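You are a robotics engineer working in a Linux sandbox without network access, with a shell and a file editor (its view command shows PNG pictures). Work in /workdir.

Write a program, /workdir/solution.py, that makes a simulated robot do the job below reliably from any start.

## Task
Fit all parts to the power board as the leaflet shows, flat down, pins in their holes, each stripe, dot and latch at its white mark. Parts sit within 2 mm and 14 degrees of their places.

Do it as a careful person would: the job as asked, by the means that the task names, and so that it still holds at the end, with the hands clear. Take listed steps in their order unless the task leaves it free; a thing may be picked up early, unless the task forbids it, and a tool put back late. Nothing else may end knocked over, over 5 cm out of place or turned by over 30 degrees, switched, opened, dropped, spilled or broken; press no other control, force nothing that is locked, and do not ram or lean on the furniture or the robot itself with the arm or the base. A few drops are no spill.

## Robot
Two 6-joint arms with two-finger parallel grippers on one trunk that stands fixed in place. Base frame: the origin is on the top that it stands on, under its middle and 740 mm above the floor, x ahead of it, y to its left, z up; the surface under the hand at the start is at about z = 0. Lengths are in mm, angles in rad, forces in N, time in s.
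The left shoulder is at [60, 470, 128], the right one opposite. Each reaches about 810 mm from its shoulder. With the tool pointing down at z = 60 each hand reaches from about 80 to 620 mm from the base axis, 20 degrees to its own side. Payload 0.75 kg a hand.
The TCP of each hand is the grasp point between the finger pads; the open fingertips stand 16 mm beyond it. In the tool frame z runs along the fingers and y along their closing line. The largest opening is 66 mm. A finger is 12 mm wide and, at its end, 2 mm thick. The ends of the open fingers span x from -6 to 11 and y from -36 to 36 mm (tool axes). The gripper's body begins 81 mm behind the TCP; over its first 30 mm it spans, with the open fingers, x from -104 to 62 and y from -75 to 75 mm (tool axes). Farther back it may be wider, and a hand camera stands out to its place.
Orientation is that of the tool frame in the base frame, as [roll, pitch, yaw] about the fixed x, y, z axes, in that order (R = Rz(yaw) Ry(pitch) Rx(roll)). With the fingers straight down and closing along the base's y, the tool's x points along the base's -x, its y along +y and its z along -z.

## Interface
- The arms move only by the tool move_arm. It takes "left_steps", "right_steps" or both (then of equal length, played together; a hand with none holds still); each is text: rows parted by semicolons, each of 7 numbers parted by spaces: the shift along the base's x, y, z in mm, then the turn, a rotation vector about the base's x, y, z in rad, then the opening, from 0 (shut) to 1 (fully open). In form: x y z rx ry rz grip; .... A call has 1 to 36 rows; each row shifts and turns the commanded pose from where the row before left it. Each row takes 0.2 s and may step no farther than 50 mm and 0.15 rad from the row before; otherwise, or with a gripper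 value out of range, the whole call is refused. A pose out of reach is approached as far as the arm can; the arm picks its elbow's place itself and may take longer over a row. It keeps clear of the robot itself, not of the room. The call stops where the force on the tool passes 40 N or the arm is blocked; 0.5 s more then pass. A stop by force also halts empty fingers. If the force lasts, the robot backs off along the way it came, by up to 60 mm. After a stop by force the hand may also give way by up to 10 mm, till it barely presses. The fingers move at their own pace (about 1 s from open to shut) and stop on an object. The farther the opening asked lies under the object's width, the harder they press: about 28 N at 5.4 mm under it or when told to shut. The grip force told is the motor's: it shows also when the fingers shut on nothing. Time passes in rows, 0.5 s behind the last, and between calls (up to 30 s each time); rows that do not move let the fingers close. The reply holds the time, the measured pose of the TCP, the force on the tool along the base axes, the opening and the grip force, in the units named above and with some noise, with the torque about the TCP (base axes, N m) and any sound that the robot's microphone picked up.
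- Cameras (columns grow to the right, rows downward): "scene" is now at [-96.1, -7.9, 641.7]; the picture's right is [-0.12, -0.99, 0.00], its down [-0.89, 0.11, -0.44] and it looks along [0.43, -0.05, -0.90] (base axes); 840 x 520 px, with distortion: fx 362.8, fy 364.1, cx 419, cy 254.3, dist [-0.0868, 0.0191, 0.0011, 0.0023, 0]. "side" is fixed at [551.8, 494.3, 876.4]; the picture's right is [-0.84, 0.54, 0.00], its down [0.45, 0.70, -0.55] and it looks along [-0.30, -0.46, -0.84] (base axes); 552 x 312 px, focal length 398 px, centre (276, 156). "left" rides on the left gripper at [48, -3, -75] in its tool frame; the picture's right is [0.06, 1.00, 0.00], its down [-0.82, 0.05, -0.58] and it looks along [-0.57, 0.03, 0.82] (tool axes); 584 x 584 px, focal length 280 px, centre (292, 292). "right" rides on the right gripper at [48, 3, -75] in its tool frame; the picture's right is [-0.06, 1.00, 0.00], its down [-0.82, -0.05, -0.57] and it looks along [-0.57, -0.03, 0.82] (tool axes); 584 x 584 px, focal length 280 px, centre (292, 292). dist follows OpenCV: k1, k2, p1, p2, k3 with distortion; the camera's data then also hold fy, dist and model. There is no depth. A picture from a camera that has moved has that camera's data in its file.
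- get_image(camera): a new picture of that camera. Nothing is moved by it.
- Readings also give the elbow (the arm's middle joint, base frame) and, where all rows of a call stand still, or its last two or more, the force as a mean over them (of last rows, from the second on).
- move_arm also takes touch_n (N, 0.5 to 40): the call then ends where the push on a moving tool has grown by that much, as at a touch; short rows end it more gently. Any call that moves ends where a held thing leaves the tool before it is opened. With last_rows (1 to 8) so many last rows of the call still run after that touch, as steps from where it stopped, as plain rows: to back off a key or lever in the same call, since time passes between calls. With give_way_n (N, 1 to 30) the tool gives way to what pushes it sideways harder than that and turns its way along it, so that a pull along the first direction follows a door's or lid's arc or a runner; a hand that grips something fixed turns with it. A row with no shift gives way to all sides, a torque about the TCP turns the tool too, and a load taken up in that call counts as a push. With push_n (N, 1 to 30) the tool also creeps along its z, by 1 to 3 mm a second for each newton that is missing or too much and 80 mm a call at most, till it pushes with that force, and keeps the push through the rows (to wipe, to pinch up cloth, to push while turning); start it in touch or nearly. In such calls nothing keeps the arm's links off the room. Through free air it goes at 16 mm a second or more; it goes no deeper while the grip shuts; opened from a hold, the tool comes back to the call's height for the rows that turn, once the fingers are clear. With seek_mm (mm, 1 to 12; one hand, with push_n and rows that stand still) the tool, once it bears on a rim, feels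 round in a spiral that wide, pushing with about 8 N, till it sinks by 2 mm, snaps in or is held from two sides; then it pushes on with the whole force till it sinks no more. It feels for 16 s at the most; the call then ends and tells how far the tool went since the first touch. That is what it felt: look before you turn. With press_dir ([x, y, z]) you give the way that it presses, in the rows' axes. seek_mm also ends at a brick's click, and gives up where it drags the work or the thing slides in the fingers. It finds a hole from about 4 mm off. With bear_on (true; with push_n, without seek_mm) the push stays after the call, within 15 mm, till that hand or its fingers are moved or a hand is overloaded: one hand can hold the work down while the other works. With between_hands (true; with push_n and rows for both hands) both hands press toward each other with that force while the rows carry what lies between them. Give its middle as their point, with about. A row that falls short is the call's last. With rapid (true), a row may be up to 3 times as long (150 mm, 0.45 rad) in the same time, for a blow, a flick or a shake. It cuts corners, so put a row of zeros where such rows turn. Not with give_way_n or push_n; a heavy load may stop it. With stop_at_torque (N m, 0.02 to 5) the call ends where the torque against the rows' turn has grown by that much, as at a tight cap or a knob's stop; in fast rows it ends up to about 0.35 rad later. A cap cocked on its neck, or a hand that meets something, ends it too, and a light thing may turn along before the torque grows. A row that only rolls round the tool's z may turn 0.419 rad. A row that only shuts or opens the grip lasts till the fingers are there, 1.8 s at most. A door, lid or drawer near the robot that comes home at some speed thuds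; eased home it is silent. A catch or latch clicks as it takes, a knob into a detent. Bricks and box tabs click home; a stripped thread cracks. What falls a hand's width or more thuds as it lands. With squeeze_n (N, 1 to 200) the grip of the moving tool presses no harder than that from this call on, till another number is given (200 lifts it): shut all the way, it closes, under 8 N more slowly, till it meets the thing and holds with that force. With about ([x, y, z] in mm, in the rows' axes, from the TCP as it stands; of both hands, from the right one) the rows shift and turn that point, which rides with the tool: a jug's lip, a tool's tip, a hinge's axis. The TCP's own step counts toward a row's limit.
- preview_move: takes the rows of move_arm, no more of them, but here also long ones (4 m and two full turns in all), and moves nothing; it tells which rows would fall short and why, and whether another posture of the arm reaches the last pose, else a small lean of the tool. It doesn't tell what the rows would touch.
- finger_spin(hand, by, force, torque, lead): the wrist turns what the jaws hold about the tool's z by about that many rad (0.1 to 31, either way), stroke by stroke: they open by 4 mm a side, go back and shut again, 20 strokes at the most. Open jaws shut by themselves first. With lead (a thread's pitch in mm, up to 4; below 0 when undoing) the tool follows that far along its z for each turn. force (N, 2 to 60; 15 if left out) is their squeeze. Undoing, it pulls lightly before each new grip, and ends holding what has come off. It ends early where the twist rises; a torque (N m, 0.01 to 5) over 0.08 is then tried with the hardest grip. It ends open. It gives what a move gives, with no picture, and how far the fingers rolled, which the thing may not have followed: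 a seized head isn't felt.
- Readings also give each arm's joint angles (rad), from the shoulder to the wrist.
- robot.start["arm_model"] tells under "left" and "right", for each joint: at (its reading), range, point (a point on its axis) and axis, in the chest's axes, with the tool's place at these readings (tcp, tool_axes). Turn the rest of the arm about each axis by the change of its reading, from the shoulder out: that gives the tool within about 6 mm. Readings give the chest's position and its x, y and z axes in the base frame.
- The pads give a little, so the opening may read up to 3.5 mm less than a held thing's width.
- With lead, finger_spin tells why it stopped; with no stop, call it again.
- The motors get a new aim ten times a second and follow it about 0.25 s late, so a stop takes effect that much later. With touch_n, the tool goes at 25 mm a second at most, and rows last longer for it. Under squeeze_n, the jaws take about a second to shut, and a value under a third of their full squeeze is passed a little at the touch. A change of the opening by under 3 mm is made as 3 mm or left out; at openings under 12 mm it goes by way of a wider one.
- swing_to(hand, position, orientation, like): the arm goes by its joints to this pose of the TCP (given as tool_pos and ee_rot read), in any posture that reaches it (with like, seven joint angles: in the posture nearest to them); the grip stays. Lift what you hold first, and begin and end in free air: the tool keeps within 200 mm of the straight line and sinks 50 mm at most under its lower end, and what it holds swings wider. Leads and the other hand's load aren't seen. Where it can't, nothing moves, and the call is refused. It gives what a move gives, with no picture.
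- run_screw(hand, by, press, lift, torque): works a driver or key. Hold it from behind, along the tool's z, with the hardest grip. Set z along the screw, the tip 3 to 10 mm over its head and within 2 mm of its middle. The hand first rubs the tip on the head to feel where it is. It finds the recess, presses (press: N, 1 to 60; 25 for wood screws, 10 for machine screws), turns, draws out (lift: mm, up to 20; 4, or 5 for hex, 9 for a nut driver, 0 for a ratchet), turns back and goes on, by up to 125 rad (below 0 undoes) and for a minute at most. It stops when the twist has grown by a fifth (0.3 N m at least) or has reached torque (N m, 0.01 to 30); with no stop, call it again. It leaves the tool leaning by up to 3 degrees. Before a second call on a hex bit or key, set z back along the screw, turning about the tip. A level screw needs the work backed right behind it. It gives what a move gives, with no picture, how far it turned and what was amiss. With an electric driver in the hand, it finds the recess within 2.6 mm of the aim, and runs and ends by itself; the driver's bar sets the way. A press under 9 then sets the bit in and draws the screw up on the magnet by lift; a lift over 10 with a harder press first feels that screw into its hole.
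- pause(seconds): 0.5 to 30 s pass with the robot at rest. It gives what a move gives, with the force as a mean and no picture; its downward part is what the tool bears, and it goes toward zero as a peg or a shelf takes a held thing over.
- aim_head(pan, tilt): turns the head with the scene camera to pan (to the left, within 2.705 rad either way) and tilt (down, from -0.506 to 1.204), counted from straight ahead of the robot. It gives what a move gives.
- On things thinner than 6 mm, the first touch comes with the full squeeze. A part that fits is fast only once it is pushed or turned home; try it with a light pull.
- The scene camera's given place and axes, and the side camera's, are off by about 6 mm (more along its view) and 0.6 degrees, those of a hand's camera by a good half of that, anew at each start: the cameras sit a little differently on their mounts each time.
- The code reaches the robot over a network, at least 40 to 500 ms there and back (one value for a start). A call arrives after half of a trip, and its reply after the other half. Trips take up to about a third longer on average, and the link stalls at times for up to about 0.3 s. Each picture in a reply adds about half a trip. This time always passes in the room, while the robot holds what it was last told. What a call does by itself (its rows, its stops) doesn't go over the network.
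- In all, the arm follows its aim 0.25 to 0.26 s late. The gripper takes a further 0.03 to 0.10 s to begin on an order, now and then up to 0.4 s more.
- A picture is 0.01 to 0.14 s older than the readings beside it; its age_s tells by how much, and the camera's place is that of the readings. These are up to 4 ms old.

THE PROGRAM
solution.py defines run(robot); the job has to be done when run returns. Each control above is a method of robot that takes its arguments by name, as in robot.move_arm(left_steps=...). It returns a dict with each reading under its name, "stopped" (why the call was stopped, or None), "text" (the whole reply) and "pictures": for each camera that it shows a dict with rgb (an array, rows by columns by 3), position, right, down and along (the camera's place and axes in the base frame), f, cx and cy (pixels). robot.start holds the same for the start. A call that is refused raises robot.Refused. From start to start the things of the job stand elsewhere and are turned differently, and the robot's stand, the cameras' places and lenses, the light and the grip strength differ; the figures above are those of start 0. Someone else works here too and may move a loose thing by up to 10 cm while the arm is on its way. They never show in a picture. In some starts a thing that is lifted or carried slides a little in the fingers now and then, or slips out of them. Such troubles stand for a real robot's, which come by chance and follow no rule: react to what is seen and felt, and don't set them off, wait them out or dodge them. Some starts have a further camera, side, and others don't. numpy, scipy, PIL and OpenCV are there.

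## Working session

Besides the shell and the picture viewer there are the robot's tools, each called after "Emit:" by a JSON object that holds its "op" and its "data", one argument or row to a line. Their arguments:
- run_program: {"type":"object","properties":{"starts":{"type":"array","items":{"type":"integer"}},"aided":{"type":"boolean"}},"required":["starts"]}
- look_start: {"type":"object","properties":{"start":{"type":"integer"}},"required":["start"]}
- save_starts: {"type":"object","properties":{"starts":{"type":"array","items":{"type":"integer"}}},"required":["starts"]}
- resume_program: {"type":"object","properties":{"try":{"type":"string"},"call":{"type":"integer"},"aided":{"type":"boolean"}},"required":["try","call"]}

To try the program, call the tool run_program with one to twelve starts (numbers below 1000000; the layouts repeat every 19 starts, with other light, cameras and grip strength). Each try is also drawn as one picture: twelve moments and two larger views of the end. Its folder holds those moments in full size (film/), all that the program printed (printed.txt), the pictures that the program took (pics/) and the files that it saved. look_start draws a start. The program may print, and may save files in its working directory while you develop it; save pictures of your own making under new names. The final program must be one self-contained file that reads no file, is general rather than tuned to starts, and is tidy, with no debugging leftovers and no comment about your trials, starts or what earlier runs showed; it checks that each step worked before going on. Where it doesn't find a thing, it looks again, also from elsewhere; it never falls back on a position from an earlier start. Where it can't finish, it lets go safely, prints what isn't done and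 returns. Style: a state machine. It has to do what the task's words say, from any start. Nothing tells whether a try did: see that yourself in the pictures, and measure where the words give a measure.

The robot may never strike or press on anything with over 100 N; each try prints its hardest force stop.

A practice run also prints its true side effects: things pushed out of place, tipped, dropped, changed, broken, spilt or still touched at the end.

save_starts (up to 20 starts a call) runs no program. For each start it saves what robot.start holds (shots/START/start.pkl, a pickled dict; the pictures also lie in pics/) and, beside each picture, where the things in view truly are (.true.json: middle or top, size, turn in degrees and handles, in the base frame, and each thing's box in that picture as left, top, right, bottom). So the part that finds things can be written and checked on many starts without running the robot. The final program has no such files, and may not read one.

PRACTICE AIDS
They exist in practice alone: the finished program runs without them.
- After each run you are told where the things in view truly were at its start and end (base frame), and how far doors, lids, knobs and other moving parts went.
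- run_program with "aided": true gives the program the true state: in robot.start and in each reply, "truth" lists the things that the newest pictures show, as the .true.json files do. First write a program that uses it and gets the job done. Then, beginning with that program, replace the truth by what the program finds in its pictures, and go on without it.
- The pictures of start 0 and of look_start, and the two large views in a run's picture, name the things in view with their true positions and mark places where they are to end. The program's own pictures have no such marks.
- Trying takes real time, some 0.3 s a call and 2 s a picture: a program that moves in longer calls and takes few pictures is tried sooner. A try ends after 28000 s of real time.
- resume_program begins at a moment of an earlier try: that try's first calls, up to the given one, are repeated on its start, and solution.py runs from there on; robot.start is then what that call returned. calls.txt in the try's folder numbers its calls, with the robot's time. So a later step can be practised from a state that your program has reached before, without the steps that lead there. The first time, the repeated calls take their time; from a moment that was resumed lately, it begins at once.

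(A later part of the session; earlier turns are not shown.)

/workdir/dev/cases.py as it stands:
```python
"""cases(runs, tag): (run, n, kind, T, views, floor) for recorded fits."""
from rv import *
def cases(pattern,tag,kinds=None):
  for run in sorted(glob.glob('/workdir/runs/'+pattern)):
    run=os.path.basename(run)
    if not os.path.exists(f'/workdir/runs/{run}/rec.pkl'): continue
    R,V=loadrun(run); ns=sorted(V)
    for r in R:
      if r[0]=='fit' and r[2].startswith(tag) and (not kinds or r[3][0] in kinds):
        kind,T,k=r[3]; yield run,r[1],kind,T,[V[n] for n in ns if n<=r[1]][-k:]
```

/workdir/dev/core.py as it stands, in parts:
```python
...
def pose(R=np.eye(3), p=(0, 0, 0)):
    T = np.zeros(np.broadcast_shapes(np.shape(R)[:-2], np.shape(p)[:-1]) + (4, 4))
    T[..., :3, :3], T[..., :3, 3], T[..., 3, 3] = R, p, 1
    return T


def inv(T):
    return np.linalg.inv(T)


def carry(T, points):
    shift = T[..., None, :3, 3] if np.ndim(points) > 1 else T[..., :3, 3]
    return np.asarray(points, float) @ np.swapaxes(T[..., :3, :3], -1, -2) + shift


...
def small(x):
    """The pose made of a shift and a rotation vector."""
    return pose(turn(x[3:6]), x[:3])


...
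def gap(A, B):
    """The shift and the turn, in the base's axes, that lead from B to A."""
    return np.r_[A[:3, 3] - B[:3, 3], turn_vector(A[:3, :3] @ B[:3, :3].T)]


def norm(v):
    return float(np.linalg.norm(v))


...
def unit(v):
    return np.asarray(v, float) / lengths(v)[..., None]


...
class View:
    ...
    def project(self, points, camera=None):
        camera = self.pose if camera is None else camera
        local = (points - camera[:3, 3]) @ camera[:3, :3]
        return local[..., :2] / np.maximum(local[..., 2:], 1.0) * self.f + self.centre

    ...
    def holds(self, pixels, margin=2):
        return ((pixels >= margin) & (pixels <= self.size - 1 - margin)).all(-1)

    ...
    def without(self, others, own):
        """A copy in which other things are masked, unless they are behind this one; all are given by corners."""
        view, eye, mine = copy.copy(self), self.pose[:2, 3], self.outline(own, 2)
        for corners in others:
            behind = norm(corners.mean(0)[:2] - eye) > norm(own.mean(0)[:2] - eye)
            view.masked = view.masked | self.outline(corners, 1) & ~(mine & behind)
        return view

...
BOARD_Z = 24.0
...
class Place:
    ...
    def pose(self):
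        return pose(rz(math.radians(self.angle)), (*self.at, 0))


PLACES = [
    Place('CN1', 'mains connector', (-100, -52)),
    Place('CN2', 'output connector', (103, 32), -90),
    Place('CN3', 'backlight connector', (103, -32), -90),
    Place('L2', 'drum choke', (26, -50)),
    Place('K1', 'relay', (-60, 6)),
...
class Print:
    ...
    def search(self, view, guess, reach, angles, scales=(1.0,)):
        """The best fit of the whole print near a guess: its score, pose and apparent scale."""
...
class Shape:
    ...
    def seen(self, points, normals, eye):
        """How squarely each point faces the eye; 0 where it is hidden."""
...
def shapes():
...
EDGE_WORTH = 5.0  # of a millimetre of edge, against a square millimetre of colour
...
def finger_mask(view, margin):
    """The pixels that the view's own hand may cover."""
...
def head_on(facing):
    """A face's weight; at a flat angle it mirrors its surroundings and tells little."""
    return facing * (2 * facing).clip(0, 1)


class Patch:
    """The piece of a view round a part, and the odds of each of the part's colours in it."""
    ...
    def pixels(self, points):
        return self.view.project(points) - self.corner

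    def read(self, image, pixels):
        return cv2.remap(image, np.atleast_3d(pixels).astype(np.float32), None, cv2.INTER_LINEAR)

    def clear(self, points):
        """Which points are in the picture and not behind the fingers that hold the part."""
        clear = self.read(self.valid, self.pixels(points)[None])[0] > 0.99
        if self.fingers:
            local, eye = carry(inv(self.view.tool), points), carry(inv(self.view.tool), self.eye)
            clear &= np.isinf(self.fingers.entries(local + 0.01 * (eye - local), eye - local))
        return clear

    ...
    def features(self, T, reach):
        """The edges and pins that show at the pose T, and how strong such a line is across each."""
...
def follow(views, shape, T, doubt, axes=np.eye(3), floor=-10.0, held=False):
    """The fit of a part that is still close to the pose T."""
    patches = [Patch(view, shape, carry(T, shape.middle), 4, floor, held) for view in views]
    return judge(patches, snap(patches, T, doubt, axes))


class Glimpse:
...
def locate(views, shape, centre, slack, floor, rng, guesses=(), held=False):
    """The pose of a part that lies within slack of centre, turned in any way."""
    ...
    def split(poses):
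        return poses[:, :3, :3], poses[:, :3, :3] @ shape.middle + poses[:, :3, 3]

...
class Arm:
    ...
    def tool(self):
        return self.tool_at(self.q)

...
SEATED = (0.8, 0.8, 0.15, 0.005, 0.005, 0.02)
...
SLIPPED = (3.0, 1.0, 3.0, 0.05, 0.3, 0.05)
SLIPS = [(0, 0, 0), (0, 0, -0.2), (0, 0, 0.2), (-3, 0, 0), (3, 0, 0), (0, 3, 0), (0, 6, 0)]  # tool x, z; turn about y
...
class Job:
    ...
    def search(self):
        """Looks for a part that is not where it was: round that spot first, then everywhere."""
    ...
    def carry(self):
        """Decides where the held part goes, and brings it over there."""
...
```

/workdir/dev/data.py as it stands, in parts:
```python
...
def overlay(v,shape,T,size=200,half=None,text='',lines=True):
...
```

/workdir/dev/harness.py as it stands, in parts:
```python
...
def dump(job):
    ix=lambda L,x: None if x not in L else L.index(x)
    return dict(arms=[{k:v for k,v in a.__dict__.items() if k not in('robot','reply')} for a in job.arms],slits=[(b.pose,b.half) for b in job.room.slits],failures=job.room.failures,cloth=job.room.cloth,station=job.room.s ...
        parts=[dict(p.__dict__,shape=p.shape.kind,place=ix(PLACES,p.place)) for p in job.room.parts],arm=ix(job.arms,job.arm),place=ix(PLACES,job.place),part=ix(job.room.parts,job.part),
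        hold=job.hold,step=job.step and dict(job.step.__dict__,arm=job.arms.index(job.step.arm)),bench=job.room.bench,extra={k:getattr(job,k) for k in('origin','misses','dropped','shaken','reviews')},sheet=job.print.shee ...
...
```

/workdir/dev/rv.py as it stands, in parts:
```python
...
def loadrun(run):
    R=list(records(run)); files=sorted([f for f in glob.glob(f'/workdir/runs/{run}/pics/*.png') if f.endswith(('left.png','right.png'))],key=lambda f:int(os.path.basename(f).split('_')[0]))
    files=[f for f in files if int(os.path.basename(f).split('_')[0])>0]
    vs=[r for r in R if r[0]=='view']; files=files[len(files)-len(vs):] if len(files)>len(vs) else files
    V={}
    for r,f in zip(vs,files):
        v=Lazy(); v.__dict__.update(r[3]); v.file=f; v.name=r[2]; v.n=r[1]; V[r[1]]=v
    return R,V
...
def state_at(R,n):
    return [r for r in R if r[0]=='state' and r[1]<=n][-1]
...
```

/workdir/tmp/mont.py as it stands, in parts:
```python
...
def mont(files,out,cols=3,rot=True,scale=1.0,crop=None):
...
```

```bash
cd /workdir; cat > tmp/c3.py <<'E'
import re,glob,numpy as np
n=0
for f in sorted(glob.glob('/workdir/runs/02[67]_start*/out.txt')):
    state=''
    for l in open(f,errors='ignore'):
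        if 'review' in l: state='review'
        m=re.search(r'(\d+) CHECK (\S+) q (\S+) tight (\S+) \[(.*?)\] \[(.*?)\]',l)
        if not m: continue
        n+=1
        a,b=(np.array(m.group(k).split(),float) for k in (5,6))
        lab=m.group(2); rnd=lab in('L2','C1','C2','C3','C4','C5')
        bad=lambda v: max(np.hypot(*v[:2]),v[2])>=1.8 or np.linalg.norm(v[3:5] if rnd else v[3:])>12.5
        if bad(b) or bad(a): print(f[14:25],m.group(1),state,lab,m.group(3),m.group(4),'REJ' if bad(a) else 'acc',b.round(0))
print(n)
E
python3 tmp/c3.py
```

```text
026_start50 707  CX2 3.4 3.5 acc [  -0.   -1.    0.  -10.   -1. -178.]
026_start50 1497 review CX1 3.5 3.5 acc [  0.  -0.   0.  -3.  -0. 179.]
026_start50 1499 review L1 4.1 4.1 acc [  -0.   -0.    0.    0.   -0. -179.]
026_start51 470  L1 4.2 4.1 acc [  0.  -1.   1.  -2.   1. 179.]
026_start51 655  CX2 3.7 3.7 acc [  0.  -0.   0.  -1.   0. 179.]
026_start51 1551 review L1 4.1 4.1 acc [  -1.   -0.    1.   -0.    1. -179.]
026_start51 1551 review CX1 3.3 3.2 acc [ -0.  -1.   0.   1.   0. 178.]
026_start52 848  CX2 3.4 3.6 acc [  0.   0.  -0.   5.  -0. 179.]
026_start52 1260  C3 2.9 -1.7 REJ [-16.  -9.  -6.  36. -96. -24.]
026_start53 162  CN1 3.6 3.5 acc [ 0.  1.  1. 15. -4.  2.]
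026_start53 971  C2 3.4 -1.0 REJ [-13.   1.  -4.  -5. -90. -16.]
026_start53 978  C2 3.5 -1.2 REJ [-13.   1.  -4.  -4. -91. -16.]
026_start53 1898 review CX2 3.2 3.3 acc [ -0.   0.  -1.   4.   1. 179.]
026_start53 1902 review L1 3.5 3.5 acc [   1.    0.   -0.    0.    1. -178.]
026_start54 527  L1 3.9 3.8 acc [  -0.   -1.    1.   -1.    1. -179.]
026_start54 647  CX1 3.4 3.4 acc [  1.   0.   0.  -3.  -0. 179.]
026_start54 1302  D1 0.8 1.7 acc [   2.    5.   -1. -100.   -1.   -1.]
026_start54 1355 review CX2 3.4 3.4 acc [   0.   -1.    0.    2.   -3. -179.]
026_start54 1359 review CX1 3.5 3.6 acc [   1.   -0.    1.    3.   -5. -179.]
026_start54 1359 review CN1 1.9 1.7 acc [ -0.  -1.  -2.  92. -41. 130.]
026_start54 1390 review CX2 3.5 3.5 acc [  0.  -1.   0.  -0.  -1. 179.]
026_start54 1394 review L1 3.5 3.4 acc [ -0.  -0.   0.  -0.  -1. 179.]
026_start54 1394 review CX1 3.1 3.1 acc [   0.    0.    0.   -0.   -1. -179.]
026_start55 416  L1 3.8 3.8 acc [   1.   -1.   -0.    1.    0. -179.]
026_start55 543  CX2 3.1 3.3 acc [  0.   0.   0.  -2.  -5. 179.]
026_start55 1257  D1 1.7 1.2 REJ [ -0.  -2.  -2. -14. -17.  -0.]
026_start55 1360 review L2 2.2 1.1 REJ [ -1.   3.   5. -43. -73. -66.]
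026_start55 1374 review CX2 3.8 3.7 acc [  0.   0.  -0.  -1.  -6. 178.]
026_start55 1374 review L1 4.7 4.7 acc [   0.   -1.    0.    0.   -0. -179.]
026_start55 1408 review L2 2.6 -1.2 REJ [ -4.  -9.  -2.  82. -30.  -4.]
026_start55 1578 review CX1 3.9 3.9 acc [  1.  -0.  -1.   0.   5. 179.]
026_start55 1582 review CX2 3.2 3.1 acc [  1.  -0.  -1.   0.   2. 178.]
026_start55 1582 review L1 4.1 4.1 acc [   1.   -0.   -0.   -0.   -1. -179.]
026_start56 455  L1 3.8 3.8 acc [ -0.  -0.  -0.   1.   0. 179.]
026_start56 649  CX2 3.5 3.5 acc [ -0.   0.  -0.   2.  -1. 179.]
026_start56 1130  C5 2.6 1.9 REJ [-2.  1.  1. -1.  1.  7.]
026_start56 1137  C5 2.7 2.3 REJ [-1.  1.  1. -1.  1.  4.]
026_start56 1308  C1 2.0 0.4 REJ [ 2. -4.  3. 20. -0.  4.]
026_start56 1316  C1 2.4 0.6 REJ [ 2. -4.  3. 20. -1.  6.]
026_start56 1563 review CX2 3.5 3.5 acc [   0.    0.   -0.    5.   -0. -179.]
026_start56 1567 review CX1 3.5 3.8 acc [ -0.   0.  -0.   6.   1. 179.]
026_start57 616  L1 3.9 3.9 acc [  -0.    0.    0.    0.   -0. -179.]
026_start57 1442 review L1 3.4 3.4 acc [  -0.    0.    1.   -0.    3. -179.]
026_start57 1442 review CX1 3.4 3.5 acc [   0.   -0.    0.    5.   -0. -179.]
026_start57 1442 review CN1 2.1 1.7 REJ [-2.  0.  8. 53. -8. 17.]
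026_start57 1496 review L1 3.9 3.8 acc [  -1.    0.    0.   -0.   -0. -179.]
026_start57 1496 review CX1 3.2 3.3 acc [  -0.   -0.   -0.    3.   -0. -179.]
026_start58 887  L1 3.8 3.7 acc [  -0.    1.    1.    0.   -1. -179.]
026_start58 987  CX2 3.6 3.5 acc [   1.   -0.   -0.    5.   -1. -179.]
026_start58 2062 review Q1 -0.2 0.7 acc [  -8.   -1.    6.  -12.   50. -142.]
026_start58 2066 review CX1 3.5 3.6 acc [   0.   -0.    0.    5.   -0. -179.]
026_start58 2066 review L1 3.5 3.5 acc [  -0.    0.    0.    1.    0. -178.]
026_start58 2068 review CN1 3.0 2.9 acc [-1. -0. -0. -2. 14.  1.]
026_start60 928  L1 3.9 3.9 acc [   0.   -0.    0.    0.    1. -179.]
026_start60 1086  CX2 3.3 3.4 acc [  -0.   -0.   -0.   -5.   -0. -179.]
026_start60 1406  C4 3.1 -1.5 REJ [  17.   -8.   -4.  104.  -42. -106.]
026_start60 1898 review CX2 3.5 3.6 acc [  0.  -1.  -0.  -3.  -2. 179.]
026_start60 1900 review CX1 3.4 3.5 acc [  -0.   -1.    0.   -3.   -0. -179.]
026_start63 533  CX1 3.5 3.5 acc [   1.   -1.    0.    1.    0. -179.]
026_start63 632  CX2 3.7 3.8 acc [   0.   -1.   -0.    4.   -0. -179.]
026_start63 1311 review CX2 3.6 3.7 acc [  0.  -0.  -0.  -4.   0. 178.]
026_start63 1311 review CX1 3.7 3.7 acc [  0.  -0.  -0.  -1.   0. 179.]
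026_start65 610  L1 3.4 3.3 acc [  -1.   -0.    1.    3.   -3. -178.]
026_start65 821  CX2 3.5 3.5 acc [   0.   -0.   -0.   62. -167.    1.]
026_start65 1402  D1 1.6 0.8 REJ [  1.  -1.   5.   3. -21.  -0.]
026_start65 1513 review CX2 3.4 3.5 acc [ -0.   0.   0.   6.  -4. 178.]
026_start65 1517 review L1 3.2 3.4 acc [  -0.    0.    0.   -1.   -0. -178.]
026_start65 1517 review Q1 1.2 0.7 REJ [ -5.  -5.   7.  60. -78. -12.]
026_start65 1521 review CX1 3.4 3.5 acc [  -0.    0.   -1.    4.    8. -177.]
026_start65 1670 review D1 -0.9 -0.3 acc [ 12.   2.   8. -58.  71. -30.]
026_start65 1674 review CX2 3.3 3.6 acc [   0.    1.   -0.   -2.    9. -178.]
026_start65 1676 review L1 3.3 3.3 acc [ -0.   0.   1.   1.   0. 179.]
026_start65 1684 review CX1 3.3 3.3 acc [   0.   -0.    0.    1.   -2. -178.]
026_start65 1774 review CX2 3.4 3.5 acc [  0.   0.  -0.   2.  -5. 179.]
026_start65 1776 review L1 3.4 3.3 acc [  -0.    0.    0.   -1.    0. -178.]
026_start65 1778 review L2 2.6 1.8 REJ [ -3.  -0.   1.  -0.  37. -12.]
027_start59 424  L1 3.3 3.3 acc [   1.   -0.    0.   -0.   -0. -179.]
027_start59 520  CX1 3.3 3.3 acc [  0.  -1.   0.   5.   0. 179.]
027_start59 1394 review CX1 3.2 3.2 acc [   0.   -0.    0.    0.    0. -179.]
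027_start59 1394 review L1 3.4 3.4 acc [  0.   0.   0.  -0.   0. 179.]
027_start59 1419 review CX2 3.7 3.7 acc [   0.   -0.    0.    3.   -1. -179.]
027_start59 1419 review CX1 3.5 3.5 acc [  0.  -0.   0.  -1.  -0. 179.]
027_start59 1421 review L1 3.1 3.2 acc [  0.   1.   0.  -0.   1. 179.]
027_start61 690  CX2 3.5 3.7 acc [ -1.   0.   0.   5.   1. 179.]
027_start61 1401 review L2 2.7 1.7 REJ [-2.  2.  1. 38.  6. 88.]
027_start61 1409 review CX2 3.4 3.4 acc [  -0.    0.   -1.   -2.    0. -179.]
027_start61 1409 review CX1 3.4 3.4 acc [   1.   -0.    0.   -0.    0. -179.]
027_start61 1434 review D1 1.9 2.3 acc [  1.   2.  -1. -87.  -2.  -1.]
027_start61 1444 review CX1 3.1 3.3 acc [  -0.   -0.    0.    3. -172.   -1.]
027_start61 1444 review L1 3.6 3.5 acc [   1.    0.    0.   -0.   -1. -179.]
027_start62 631  L1 3.7 3.7 acc [   0.    0.    0.    0.    0. -179.]
027_start62 740  CX1 3.4 3.4 acc [ -1.   0.   0.   3.  -0. 179.]
027_start62 1639 review CX1 3.4 3.4 acc [  0.   0.   0.  -0.   0. 179.]
027_start64 458  L1 3.8 3.8 acc [ -0.   0.   0.  -0.  -0. 179.]
027_start64 553  CX1 3.3 3.5 acc [  -0.   -1.    0.    6.   -1. -178.]
027_start64 646  CX2 3.4 3.6 acc [  0.  -1.  -0.   6.   1. 179.]
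027_start64 1306  D1 1.2 1.3 acc [  2.  -1.   0. -96.  -3.  -3.]
027_start64 1351 review L2 2.6 1.7 acc [ -4.   0.  11.  -0.  -6. -31.]
027_start64 1357 review CX2 3.7 3.6 acc [  1.   0.  -1.  -4.  -5. 178.]
027_start64 1359 review CX1 3.5 3.5 acc [  0.  -0.  -0.  -4.   0. 179.]
027_start64 1359 review L1 3.5 3.6 acc [ -0.  -0.   0.   0.  -0. 179.]
027_start66 1256 review CX2 3.4 3.4 acc [  0.  -1.  -0.  -4.  -1. 179.]
027_start66 1258 review CX1 3.0 3.2 acc [   0.   -0.    0.   -5.    0. -179.]
027_start67 454  L2 1.7 1.5 acc [   1.   -1.    2.  -15.  -24. -108.]
027_start67 579  L1 3.7 3.7 acc [ -0.   0.   1.  -1.   1. 179.]
027_start67 741  CX2 3.4 3.4 acc [ -1.   0.   0.   1.  -1. 179.]
027_start67 1458  D1 1.6 1.5 acc [  1.   6.   3. -98.  -2.  -2.]
027_start67 1634 review D1 0.6 0.6 acc [  2.   4.   5. -48.  -3.  -4.]
027_start67 1634 review L2 1.9 1.9 acc [  0.  -1.   2. -19.  18.  85.]
027_start67 1640 review CX2 3.1 3.1 acc [   0.   -0.    0.    4.    0. -179.]
027_start67 1642 review CX1 3.3 3.3 acc [   0.   -0.    0.   -2.    1. -178.]
027_start67 1642 review L1 3.3 3.2 acc [  -0.    0.    1.    0.    1. -177.]
027_start68 552  K1 3.3 2.5 acc [ 3. -0.  4.  0. -2. -0.]
027_start68 587  L1 3.8 3.9 acc [  0.  -1.   1.   0.   0. 179.]
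027_start68 1498 review Q1 2.3 1.5 acc [  2.  -0.  11. -49.   5.  12.]
027_start68 1500 review K1 3.4 1.4 REJ [ 3. -0.  4. -0. -1.  0.]
027_start68 1504 review CX1 3.5 3.4 acc [   1.    0.    0.    8.    0. -179.]
027_start68 1512 review K1 3.1 2.1 REJ [ 3.  0.  4.  1. -1.  0.]
027_start68 1558 review L1 3.5 3.5 acc [   0.   -0.    1.    0.    1. -178.]
027_start68 1580 review L1 3.8 3.8 acc [  0.  -0.  -0.  -2.   0. 179.]
027_start69 733  CX1 3.6 3.6 acc [  1.  -0.   0.  -0.   0. 179.]
027_start69 800  CX2 3.4 3.5 acc [  0.  -1.   0.   5.   2. 179.]
027_start69 1821 review L1 3.8 3.9 acc [  0.  -1.   0.   1.  -1. 179.]
027_start70 947  CX1 3.3 3.4 acc [ -0.  -0.   0.   2.   1. 179.]
027_start70 2107  D1 1.5 1.7 acc [   1.    4.    2. -100.   -2.   -2.]
027_start70 2335 review CX2 3.5 3.6 acc [   0.   -0.    0.   -2.   -0. -179.]
027_start70 2339 review CX1 3.3 3.2 acc [  0.  -0.   0.  -4.  -0. 178.]
027_start71 623  L1 3.8 3.8 acc [   1.   -0.    0.    1.    1. -178.]
027_start71 759  CX1 3.2 3.2 acc [   0.   -0.    0.   -5.    1. -179.]
027_start71 859  CX2 3.4 3.5 acc [  0.   1.   0.   2.   0. 179.]
027_start71 2073 review D1 1.6 1.9 acc [  1.   2.   3. -88.  -1.  -1.]
027_start71 2079 review CX2 3.6 3.7 acc [   1.    0.    0.    3.   -1. -179.]
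027_start71 2079 review L1 3.8 3.9 acc [   0.   -0.    0.    1.   -0. -178.]
027_start77 692  CX2 3.4 3.5 acc [  -0.   -1.   -0.   -1.   -0. -179.]
027_start77 2012 review CX2 3.4 3.4 acc [   0.   -0.   -0.    5.   -0. -179.]
027_start77 2012 review CX1 3.2 3.3 acc [ -0.   0.  -0.   2.   3. 178.]
027_start77 2012 review L1 4.5 4.4 acc [   0.    0.    0.    0.   -0. -179.]
027_start77 2014 review CN1 2.8 2.7 acc [ 1.  1.  0. 11. -8. -2.]
027_start77 2036 review Q1 0.8 0.4 acc [   3.   -0.    7. -107.  -32.  -36.]
027_start77 2038 review CX2 3.5 3.5 acc [  -0.   -0.   -0.    1.   -0. -179.]
027_start77 2040 review CX1 3.1 3.2 acc [  -0.    0.    0.   -2.    1. -179.]
027_start77 2040 review L1 3.2 3.2 acc [   0.   -0.    0.    0.   -0. -179.]
027_start77 2069 review CX2 3.4 3.5 acc [   0.   -0.   -1.    5.   -0. -179.]
027_start77 2071 review CX1 3.3 3.3 acc [  -0.   -0.   -0.    4.   -3. -179.]
027_start79 758  L1 3.7 3.7 acc [ -1.   0.   0.   0.  -1. 179.]
027_start79 823  CX1 3.5 3.5 acc [  -0.    0.    0.   -2.    1. -179.]
027_start79 1676 review CX2 3.4 3.5 acc [  -0.   -0.   -0.   -4.    0. -178.]
027_start79 1676 review CX1 3.3 3.3 acc [  -0.   -0.   -0.    4.   -2. -178.]
1009
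```

```bash
cd /workdir/dev; export PYTHONPATH=.:$PYTHONPATH; cat > ../tmp/c4.py <<'E'
from rv import *
def test(run,label,ns,at):
    R,V=loadrun(run); d=state_at(R,at)[4]; board=d['board']; place=[p for p in PLACES if p.label==label][0]; s=shapes()[place.kind]
    seat=board@place.pose; mid=carry(seat,s.middle)
    others=[carry(board@PLACES[p['place']].pose,shapes()[p['shape']].hull) for p in d['parts'] if p['place'] is not None and PLACES[p['place']]!=place]
    for group in ns:
        vs=[V[n].without(others,carry(seat,s.hull)) for n in group]
        t=follow(vs,s,seat,SEATED,floor=BOARD_Z); b=locate(vs,s,mid,3,BOARD_Z,np.random.default_rng(0),[seat])
        print(run,label,group,'best %.2f %.0f tight %.2f %.0f'%(b.quality,b.score,t.quality,t.score),(gap(b.pose@pose(p=s.middle),seat@pose(p=s.middle))*[1,1,1,57,57,57]).round(1))
    return V,seat,s
R,V=loadrun('027_start67')
d=state_at(R,1634)[4]; seat=d['board']@PLACES[3].pose; mid=carry(seat,(0,0,8))
ok=[n for n in sorted(V) if n>450 and norm(V[n].pose[:3,3]-mid)<200 and V[n].holds(V[n].project(mid)[None])[0] and not finger_mask(V[n],25)[tuple(V[n].project(mid).astype(int)[::-1])]]
print([(n,unit(V[n].pose[:3,3]-mid).round(1).tolist()) for n in ok if n<460 or n>1600])
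E
python3 ../tmp/c4.py
```

```text
[(454, [-0.5, 0.4, 0.8]), (1626, [-0.3, -0.2, 0.9]), (1632, [0.3, -0.2, 0.9]), (1636, [-0.2, 0.6, 0.8]), (1638, [0.7, -0.1, 0.7])]
```

```bash
cd /workdir/dev; export PYTHONPATH=.:$PYTHONPATH; cat >> ../tmp/c4.py <<'E'
V,seat,s=test('027_start67','L2',[[452,454],[1626,1632],[1626,1632,1636,1638],[452,454,1626,1632],[454,1626,1632,1636,1638]],1634)
ims=[overlay(V[n],s,seat,260,s.radius+7,text=f'{n}',lines=l) for l in (0,1) for n in (452,454,1626,1632,1636,1638)]
mont(ims,'/workdir/tmp/a.png',6,False)
E
python3 ../tmp/c4.py
```

```text
[(454, [-0.5, 0.4, 0.8]), (1626, [-0.3, -0.2, 0.9]), (1632, [0.3, -0.2, 0.9]), (1636, [-0.2, 0.6, 0.8]), (1638, [0.7, -0.1, 0.7])]
027_start67 L2 [452, 454] best 1.69 520 tight 1.49 449 [ -0.   -0.7   2.4 -24.1   0.9   9.7]
027_start67 L2 [1626, 1632] best 2.08 756 tight 2.26 605 [  0.6  -1.    1.8 -17.4  21.4  97.9]
027_start67 L2 [1626, 1632, 1636, 1638] best 2.04 1415 tight 1.43 920 [  0.7  -1.1   2.3 -23.    6.2  25.9]
027_start67 L2 [452, 454, 1626, 1632] best 1.88 1271 tight 1.85 1052 [  0.4  -1.    1.8 -23.6  11.1  55.1]
027_start67 L2 [454, 1626, 1632, 1636, 1638] best 1.90 1630 tight 1.26 1046 [  0.6  -1.1   2.1 -23.2   5.8  25.4]
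```

View /workdir/tmp/a.png

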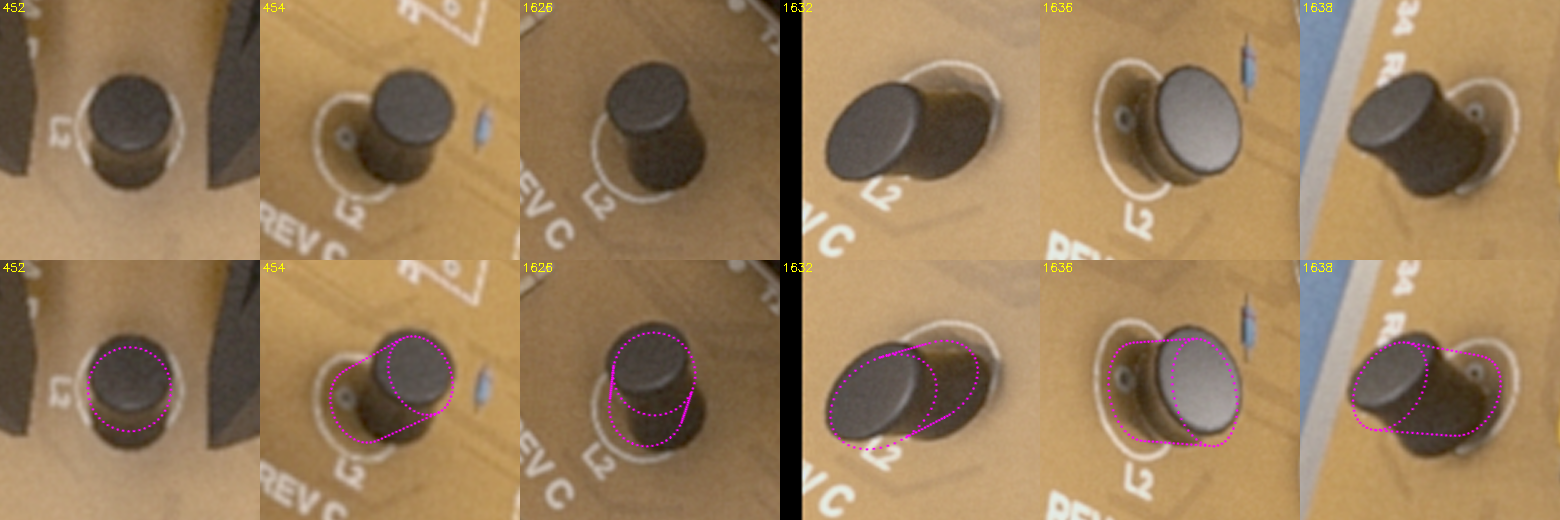

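```bash
cd /workdir/dev; export PYTHONPATH=.:$PYTHONPATH; grep -a -E "^ *(42[2-9]|43[0-9]|44[0-6]) .*(hold|slip|spin)" ../runs/027_start67/out.txt | cut -c1-120; cat > ../tmp/c5.py <<'E'
from cases import *
ims=[]; s=shapes()['drum choke']
for tag in (' sight',' hold'):
  for run,n,kind,T,vs in cases('027_start67',tag,['drum choke']):
    if 421<n<447: ims.append((n,[overlay(vs[0],s,T,190,s.radius+7,text=f'{n}',lines=l) for l in (0,1)]))
ims=ims[:8]
mont([i[1][0] for i in ims]+[i[1][1] for i in ims],'/workdir/tmp/a.png',8,False)
E
python3 ../tmp/c5.py
```

```text
426  hold q 1.5 [-0.1 -0.1 -0.   0.  -0.7  0. ] open 11.5
426   slip? q 2.1 [ -3.8  -0.    1.   -0.2 -23.2  -0. ] TAKEN
428  hold q 1.2 [ 0.2 -0.   0.1  0.  -1.2 -0.1] open 11.5
430  hold q 1.1 [ 0.3  0.1  0.1  0.  -1.1  0.1] open 11.5
432  hold q 1.7 [ 0.3 -0.1  0.1 -0.  -1.2  0. ] open 11.5
435  hold q 1.2 [-0.1  0.3 -0.  -0.   0.9  0.1] open 11.5
437  hold q 1.4 [-0.1  0.1 -0.   0.   0.9  0.1] open 11.5
439  hold q 1.4 [ 0.3  0.3  0.1  0.1 -0.9  0. ] open 11.5
441  hold q 1.4 [ 0.3  0.1  0.1 -0.  -1.1  0.2] open 11.5
443  hold q 1.5 [ 0.3  0.   0.1 -0.  -1.1  0.1] open 11.5
446  hold q 1.7 [ 0.3 -0.   0.1  0.  -1.1  0.1] open 11.5
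```

View /workdir/tmp/a.png

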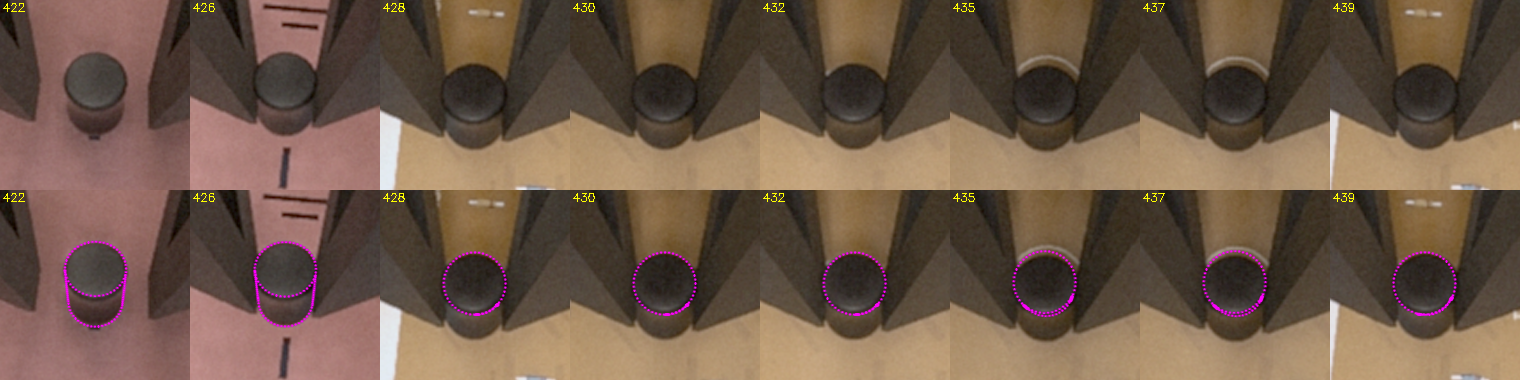

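```bash
cd /workdir/dev; export PYTHONPATH=.:$PYTHONPATH; cat > ../tmp/s1.py <<'E'
import re,glob,numpy as np
n=0
for f in sorted(glob.glob('/workdir/runs/02[567]_start*/out.txt')):
    L=open(f,errors='ignore').read().split('\n'); kind=''
    for i,l in enumerate(L):
        m=re.search(r'examined (.*?) q',l)
        if m: kind=m.group(1)
        if 'slip?' in l: n+=1
        if 'TAKEN' in l:
            m=re.search(r'(\d+) +slip\? q (\S+) \[(.*?)\]',l); v=np.array(m.group(3).split(),float)
            h=re.search(r'hold q (\S+)',L[i-1]).group(1)
            nxt=next((x for x in L[i:] if re.search('in after|trial failed|SETBACK| down',x)),'')
            st=next((x for x in L[i::-1] if re.search(r'^\S* *(STATE|state|==)|(lift|insert|stand|set_down|recover)\b',x)),'')
            print(f[14:25],m.group(1),kind[:10],h,m.group(2),v[[0,2,4]].round(0),re.search('lift|insert|stand|set_down|recover',st).group(0),'->',re.search('in after|trial failed|SETBACK| down|$',nxt).group(0))
print(n)
E
python3 ../tmp/s1.py
```

```text
025_start40 350 drum choke -0.3 1.5 [ 1.  6. -3.] lift ->  down
025_start42 1257 small capa 2.3 3.2 [-1.  6.  1.] stand -> in after
025_start43 1536 heat sink 3.6 4.3 [ 0. -0. 10.] lift ->  down
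025_start44 904 small capa 2.6 3.4 [-2.  1. -7.] lift -> in after
025_start44 1283 small capa 3.2 3.9 [-2. -0. -0.] stand -> in after
025_start44 1359 small capa 0.5 1.9 [-3. -1. -2.] lift -> SETBACK
025_start45 971 small capa 3.6 4.2 [-1.  1.  6.] lift -> in after
025_start45 1146 small capa 2.8 3.9 [ 2. -0.  1.] lift ->  down
025_start46 1044 small capa 1.6 3.3 [ -4.   1. -13.] lift ->  down
025_start46 1465 small capa 1.4 2.1 [-2. -0. 11.] stand -> in after
025_start47 295 backlight  2.2 3.7 [ 2.  2. 12.] lift ->  down
025_start47 389 drum choke 2.2 2.8 [-1.  6. 11.] lift -> in after
026_start50 83 mains conn 4.0 4.5 [-2.  0. -4.] lift ->  down
026_start50 894 small capa 2.9 3.4 [ -0.  -2. -20.] lift ->  down
026_start50 1426 heat sink 1.7 4.3 [-6.  7. -1.] stand -> in after
026_start51 155 output con 3.7 4.2 [-0. -2. -8.] lift ->  down
026_start51 312 drum choke 2.0 2.7 [-1. -1.  2.] lift ->  down
026_start51 544 film capac 3.4 3.9 [-2. -1.  1.] lift -> in after
026_start51 848 small capa 2.9 3.4 [-0.  3.  3.] lift -> in after
026_start51 935 small capa 1.1 3.1 [-1.  7. -1.] lift -> in after
026_start51 1285 bulk capac 1.4 2.0 [2. 1. 4.] stand -> in after
026_start52 111 mains conn 5.0 5.3 [0. 2. 9.] lift ->  down
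026_start52 138 mains conn 5.0 5.6 [ 1. -0.  7.] lift ->  down
026_start52 166 mains conn 4.7 5.5 [ 2. -1.  8.] lift ->  down
026_start52 769 film capac 2.6 3.6 [-1. -1.  0.] lift ->  down
026_start52 1126 small capa 2.3 2.7 [-2.  2. -7.] lift -> trial failed
026_start52 1365 small capa 1.6 2.6 [-1. -1. -0.] lift -> in after
026_start52 1756 bulk capac 2.2 3.2 [-3.  2. -1.] stand -> trial failed
026_start53 182 output con 2.4 3.5 [ 1. -0. -2.] stand -> in after
026_start53 304 backlight  3.8 4.3 [-0. -2.  1.] lift -> in after
026_start53 431 relay 3.6 3.9 [-1.  1. -2.] lift ->  down
026_start53 837 small capa 3.3 3.6 [0. 1. 3.] lift ->  down
026_start53 897 small capa 2.1 2.7 [-3.  1. -7.] lift -> trial failed
026_start53 1394 heat sink 1.9 2.3 [ 2. -1. 10.] lift -> trial failed
026_start54 547 film capac 2.5 3.6 [-0.  5.  1.] set_down ->  down
026_start54 736 small tran 1.4 3.0 [-1. -3. -0.] lift -> in after
026_start54 965 small capa 1.8 2.2 [-2.  1. -7.] lift -> trial failed
026_start55 165 output con 1.4 2.7 [-1. -0.  8.] lift ->  down
026_start55 614 small tran 3.7 4.3 [-0.  2. -5.] set_down ->  down
026_start55 756 small capa 2.1 3.3 [0. 6. 2.] lift -> trial failed
026_start55 985 small capa 0.2 2.4 [ -4.  -1. -19.] lift ->  down
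026_start55 1085 bulk capac 2.6 2.9 [ 0. -2. -6.] lift ->  down
026_start55 1149 bulk capac 2.2 2.7 [-1.  3.  2.] insert -> in after
026_start55 1392 drum choke 1.5 2.0 [-1. -0. -2.] lift ->  down
026_start55 1447 drum choke 1.6 2.1 [-1.  6. 12.] lift -> in after
026_start56 212 backlight  3.9 4.4 [ 2. -2. -2.] lift -> trial failed
026_start56 1291 bulk capac 3.1 3.4 [-4.  3. -4.] lift -> in after
026_start57 156 output con 3.0 3.5 [-1.  2.  5.] lift -> trial failed
026_start57 256 output con 1.0 2.0 [-2. -2.  5.] stand -> in after
026_start57 352 backlight  1.4 2.7 [-2.  0. -3.] lift ->  down
026_start57 962 small capa 2.3 2.7 [ 0. -2. 21.] lift ->  down
026_start57 1459 mains conn 1.3 1.6 [ 2. -2.  5.] lift -> in after
026_start58 1266 small capa 1.9 2.4 [ 1.  0. -6.] lift ->  down
026_start58 1553 small capa 2.2 2.7 [-2.  4. -1.] lift ->  down
026_start60 83 mains conn 4.6 5.4 [-1. -1. -2.] lift ->  down
026_start60 176 output con 3.5 3.8 [0. 2. 4.] lift ->  down
026_start60 202 output con 4.4 4.9 [1. 0. 8.] lift ->  down
026_start60 367 drum choke 2.2 2.8 [-1.  2.  2.] lift -> trial failed
026_start60 503 drum choke 1.1 1.6 [-1.  1.  4.] stand -> trial failed
026_start60 567 drum choke 2.1 2.7 [-0.  3. 10.] lift -> trial failed
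026_start60 1010 film capac 2.4 3.1 [1. 2. 4.] lift ->  down
026_start60 1207 small capa 0.4 2.5 [-0.  5. -3.] lift -> in after
026_start60 1358 small capa 3.2 3.6 [ 0. -2.  2.] lift -> in after
026_start60 1389 small capa 2.9 3.2 [-2.  2. -3.] lift -> in after
026_start63 83 mains conn 4.0 4.3 [ 0. -1. -8.] lift -> in after
026_start65 83 mains conn 3.5 4.0 [-1.  0. -0.] lift ->  down
026_start65 907 small capa 0.9 2.0 [ -2.   1. -12.] lift ->  down
026_start65 935 small capa 3.5 3.9 [-0.  2.  8.] lift ->  down
026_start65 1157 small capa 2.1 2.4 [-1. -1.  1.] lift -> trial failed
026_start65 1204 small capa 1.3 3.0 [ 4. -0. -0.] lift ->  down
026_start65 1486 heat sink 1.8 2.2 [-0.  1.  0.] lift -> in after
027_start59 573 large tran 2.2 3.1 [-2. -2.  2.] lift -> in after
027_start59 740 small capa 2.7 3.3 [-2.  2. -6.] lift -> trial failed
027_start61 364 drum choke 0.2 2.5 [ 4. -0.  8.] lift ->  down
027_start61 735 large tran 3.4 3.8 [ 1.  2. 15.] lift ->  down
027_start61 1002 small capa 3.9 4.2 [0. 0. 5.] lift -> in after
027_start61 1067 small capa 3.2 3.7 [-2.  1.  6.] lift ->  down
027_start62 84 mains conn 4.8 5.4 [ 1.  2. 10.] lift ->  down
027_start62 155 mains conn 3.9 4.3 [ 1. -1.  9.] lift -> in after
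027_start62 352 drum choke 1.9 2.3 [-0. -1. 10.] lift ->  down
027_start62 650 film capac 2.8 3.5 [-1. -0.  8.] lift ->  down
027_start62 818 large tran 3.2 3.6 [0. 1. 5.] lift ->  down
027_start62 992 small capa 2.8 3.2 [-1. -1. -2.] lift -> trial failed
027_start64 84 mains conn 2.4 3.8 [-2.  1. -3.] lift ->  down
027_start64 111 mains conn 1.9 2.7 [ 1. -1. -3.] lift -> in after
027_start64 865 small capa 3.8 4.3 [-1. -1. -5.] lift ->  down
027_start64 1113 small capa 0.9 2.2 [-1. -2. -0.] lift -> in after
027_start66 83 mains conn 3.9 4.3 [1. 0. 1.] lift ->  down
027_start66 178 output con 2.0 2.3 [-0.  1. -8.] lift ->  down
027_start66 299 backlight  1.8 2.8 [-1. -1.  2.] lift ->  down
027_start66 391 drum choke 1.4 2.7 [0. 4. 3.] lift -> trial failed
027_start66 568 film capac 2.7 3.6 [-1.  1. -0.] lift -> in after
027_start66 941 small capa 4.0 4.3 [-1.  1. -6.] lift ->  down
027_start66 1038 bulk capac 1.3 1.7 [-1. -3. -4.] lift ->  down
027_start67 275 backlight  5.1 5.7 [1. 1. 8.] lift ->  down
027_start67 426 drum choke 1.5 2.1 [ -4.   1. -23.] lift -> trial failed
027_start67 962 small capa 2.6 3.0 [-2.  3. -6.] lift -> trial failed
027_start68 535 relay 2.6 3.3 [0. 3. 4.] recover -> in after
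027_start69 324 backlight  3.7 4.3 [-1. -0. -1.] lift -> in after
027_start69 355 backlight  4.5 5.0 [-0. -2.  2.] lift -> trial failed
027_start69 433 drum choke 0.9 1.2 [-1.  3.  0.] lift ->  down
027_start69 831 large tran 1.7 2.5 [ 2.  3. 19.] lift ->  down
027_start69 1040 small capa 2.0 3.1 [-1. -0. -1.] lift -> in after
027_start69 1106 small capa 2.4 2.8 [ 1. -1. -4.] lift ->  down
027_start69 1501 heat sink 0.9 1.5 [-2. -0. -7.] lift -> trial failed
027_start69 1676 heat sink 2.0 2.6 [ 1. -4. -3.] lift -> trial failed
027_start70 323 drum choke 0.3 1.4 [1. 7. 5.] recover ->  down
027_start70 325 drum choke -1.5 0.5 [ 5. -1.  9.] set_down ->  down
027_start70 327 drum choke 0.8 2.2 [ 2. -0.  5.] set_down ->  down
027_start70 532 drum choke -1.0 0.5 [ -8.  -5. -12.] recover ->  down
027_start70 616 drum choke 2.0 2.5 [-1.  5.  7.] lift ->  down
027_start70 642 drum choke 2.2 2.5 [-1.  3.  7.] lift ->  down
027_start70 705 drum choke -0.1 0.9 [ 3. -2. 11.] recover ->  down
027_start70 1121 small tran 0.9 3.3 [-3. -3. -1.] lift -> in after
027_start71 175 output con 4.0 4.8 [-2.  1.  9.] lift ->  down
027_start71 268 backlight  3.8 4.3 [ 1.  1. -6.] lift -> in after
027_start71 406 drum choke 0.5 0.8 [ 1. -2. -8.] lift -> trial failed
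027_start71 777 film capac 2.9 3.7 [-0. -1.  2.] lift ->  down
027_start71 965 small capa 2.3 3.0 [-3.  2. -8.] lift -> trial failed
027_start71 1349 small capa 3.5 4.0 [1. 1. 6.] lift -> in after
027_start71 1382 small capa 2.3 3.0 [-2.  1. -7.] lift -> trial failed
027_start71 1591 small capa 3.0 3.8 [ 3. -1. 24.] recover ->  down
027_start71 1650 small capa 3.0 3.4 [-1. -0. -6.] lift ->  down
027_start71 1777 small capa 2.9 3.3 [-2.  2. -4.] lift -> trial failed
027_start77 187 backlight  1.5 4.4 [-2. -0. -2.] lift -> in after
027_start77 281 drum choke 2.0 2.3 [-1.  4.  6.] lift -> trial failed
027_start77 307 drum choke 1.0 1.3 [-1.  4.  1.] recover ->  down
027_start77 333 drum choke 1.3 2.0 [ 1. -0.  3.] lift -> trial failed
027_start77 390 drum choke 0.1 0.9 [ -2.   1. -14.] stand -> SETBACK
027_start77 423 drum choke -0.5 0.3 [-2. -1.  8.] recover ->  down
027_start77 927 small tran 2.4 4.2 [0. 4. 3.] lift -> trial failed
027_start77 1516 small capa 1.9 2.7 [-1. -1. -2.] lift -> trial failed
027_start77 1631 small capa 1.4 2.5 [-1. -1.  0.] lift -> in after
027_start77 1934 heat sink 2.6 3.1 [ 1. -3.  2.] lift -> in after
027_start79 84 mains conn 4.2 5.4 [-2. -0. -7.] lift ->  down
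027_start79 180 output con 3.1 3.5 [ 0.  2. 12.] lift ->  down
027_start79 405 drum choke -0.1 1.1 [-3. -0.  5.] stand -> trial failed
027_start79 1024 small capa 1.6 2.9 [-1.  6. -1.] lift -> in after
027_start79 1420 small capa 1.3 2.0 [ 1.  1. -0.] recover -> in after
1372
```

```bash
cd /workdir/dev; export PYTHONPATH=.:$PYTHONPATH; cat > ../tmp/s2.py <<'E'
from rv import *
def row(run,n,size=190):
    R,V=loadrun(run); F=[r for r in R if r[0]=='fit']
    i=[k for k,r in enumerate(F) if r[1]==n and r[2].startswith(' hold')][0]
    pre,h,nx=F[i-1],F[i],F[i+1]; s=shapes()[h[3][0]]; o=[]
    v=V[n]; vp=V[pre[1]]; vn=V[nx[1]]
    o+=[overlay(vp,s,pre[3][1],size,s.radius+4,text=f'{run[-2:]} pre {pre[1]}',lines=1)]
    o+=[overlay(v,s,h[3][1],size,s.radius+4,text=f'{n}',lines=l) for l in (0,1)]
    T=v.tool@inv(vn.tool)@nx[3][1]
    o+=[overlay(v,s,T,size,s.radius+4,text=f'taken',lines=1)]
    return o
if __name__=='__main__':
    ims=[]
    for a in sys.argv[1:]:
        r,s,n=a.split(':'); ims+=row(f'0{r}_start{s}',int(n))
    mont(ims,'/workdir/tmp/a.png',8,False)
E
python3 ../tmp/s2.py 27:59:740 27:67:962 27:71:965 27:71:1382 27:71:1777 27:62:992 27:77:1516 26:52:1126 26:53:897 26:54:965
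```

```text
(no output)
```

View /workdir/tmp/a.png

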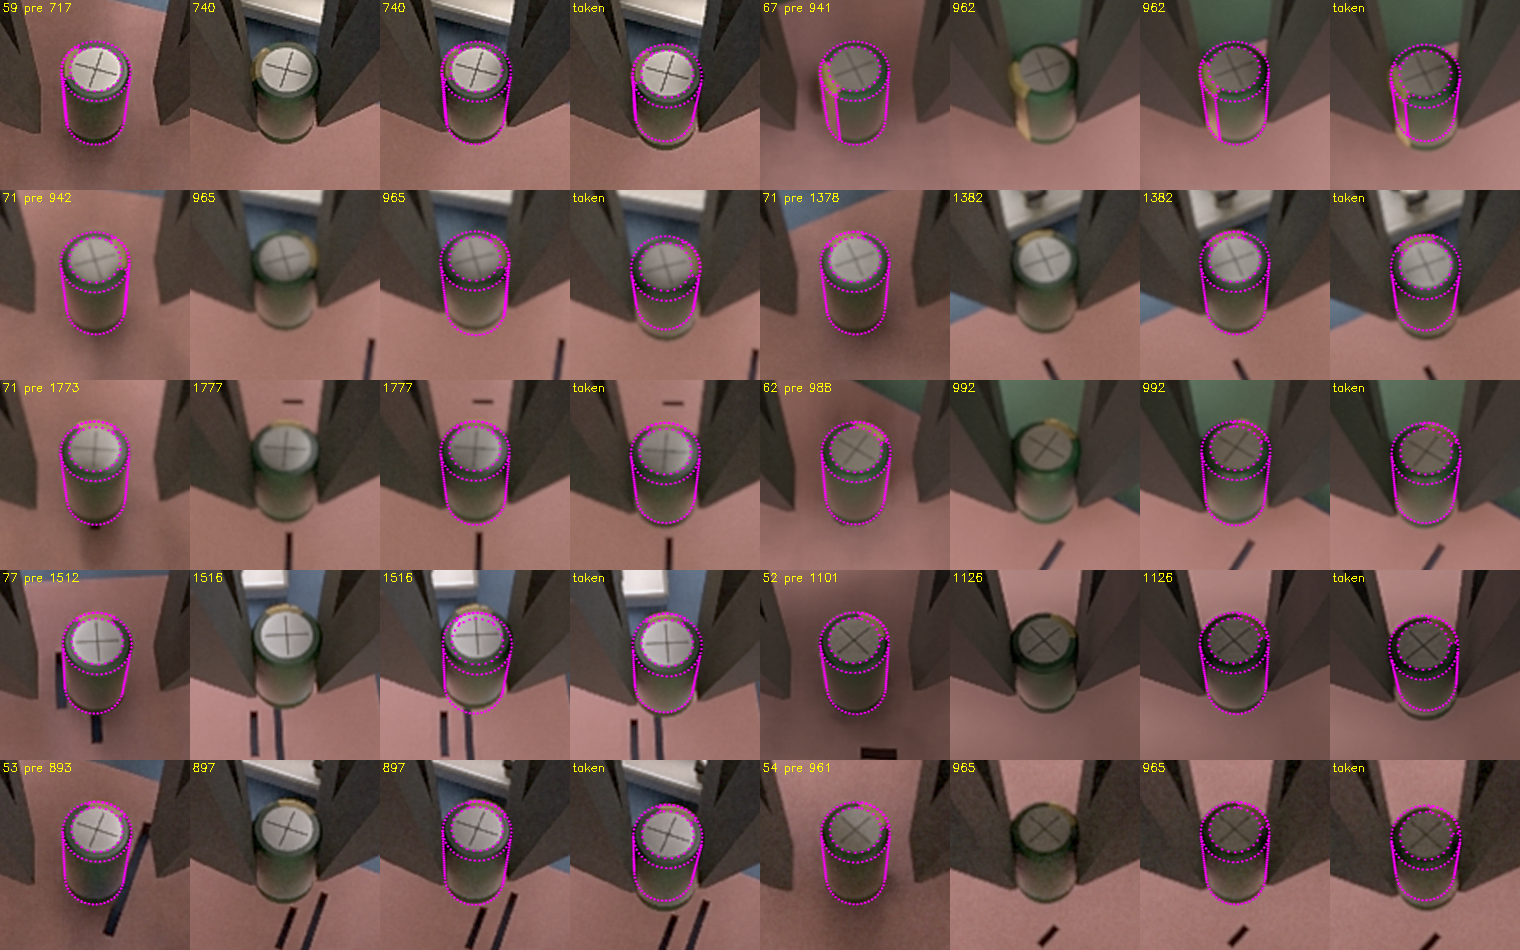

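```bash
cd /workdir/dev; export PYTHONPATH=.:$PYTHONPATH; nproc
cat > ../tmp/s3.py <<'E'
from rv import *
import re
out=[]
def parts(p,T):
    shape=p.shape; dots=carry(T,shape.dots); shown=head_on(shape.seen(shape.dots,shape.normals,carry(inv(T),p.eye)))*shape.areas*p.clear(dots)
    px=p.pixels(dots)[None]; odds=np.array([p.read(o,px)[0] for o in p.odds])[shape.paint,np.arange(len(dots))]
    _,_,w,pin,st=p.features(T,1); lines=np.minimum(st.max(1)/np.where(pin,1.2,1.),1)-.4
    return shown@odds,shown.sum(),EDGE_WORTH*w@(lines*np.where(pin,1.5,1)),w.sum()
for run in sorted(glob.glob('/workdir/runs/02[567]_*'))[int(sys.argv[1])::2]:
    run=os.path.basename(run); R,V=loadrun(run); L=open(f'/workdir/runs/{run}/out.txt',errors='ignore').read().split('\n')
    tests={}
    for i,l in enumerate(L):
        m=re.search(r'(\d+) +slip\?',l)
        if m:
            nxt=next((x for x in L[i:] if re.search('in after|trial failed|SETBACK| down',x)),'')
            tests[int(m.group(1))]=('TAKEN' in l,re.search('in after|trial failed|SETBACK| down|$',nxt).group(0))
    F=[r for r in R if r[0]=='fit']
    for i,r in enumerate(F):
        if r[1] in tests and r[2].startswith(' hold') and r[1] in V:
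            kind,T,_=r[3]; s=shapes()[kind]; v=V[r[1]]; tool=v.tool; hold=inv(tool)@T
            fits=[follow([v],s,tool@small((x,0,z,0,a,0))@hold,SLIPPED,tool[:3,:3],held=True) for x,z,a in SLIPS]
            p=Patch(v,s,carry(T,s.middle),4,held=True)
            out.append(dict(run=run,n=r[1],kind=kind,state=state_at(R,r[1]-1)[3],T=T,pre=(F[i-1][1],F[i-1][2],F[i-1][3][1]),taken=tests[r[1]][0],then=tests[r[1]][1],tool=tool,eye=v.pose[:3,3],
                fit=parts(p,T),others=[(f.pose,parts(p,f.pose)) for f in fits]))
            v.__dict__.pop('rgb',0)
    print(run,len(out),flush=True)
pickle.dump(out,open(f'/workdir/tmp/s3_{sys.argv[1]}.pkl','wb'))
E
export OMP_NUM_THREADS=1 OPENBLAS_NUM_THREADS=1; time (python3 ../tmp/s3.py 0 > ../tmp/s3_0.log 2>&1 & python3 ../tmp/s3.py 1 > ../tmp/s3_1.log 2>&1; wait); tail -n 2 ../tmp/s3_?.log
```

```text
2
==> ../tmp/s3_0.log <==
027_start70 625
027_start77 676

==> ../tmp/s3_1.log <==
027_start71 651
027_start79 696
real	4m5.106s
user	4m59.714s
sys	0m12.711s
```

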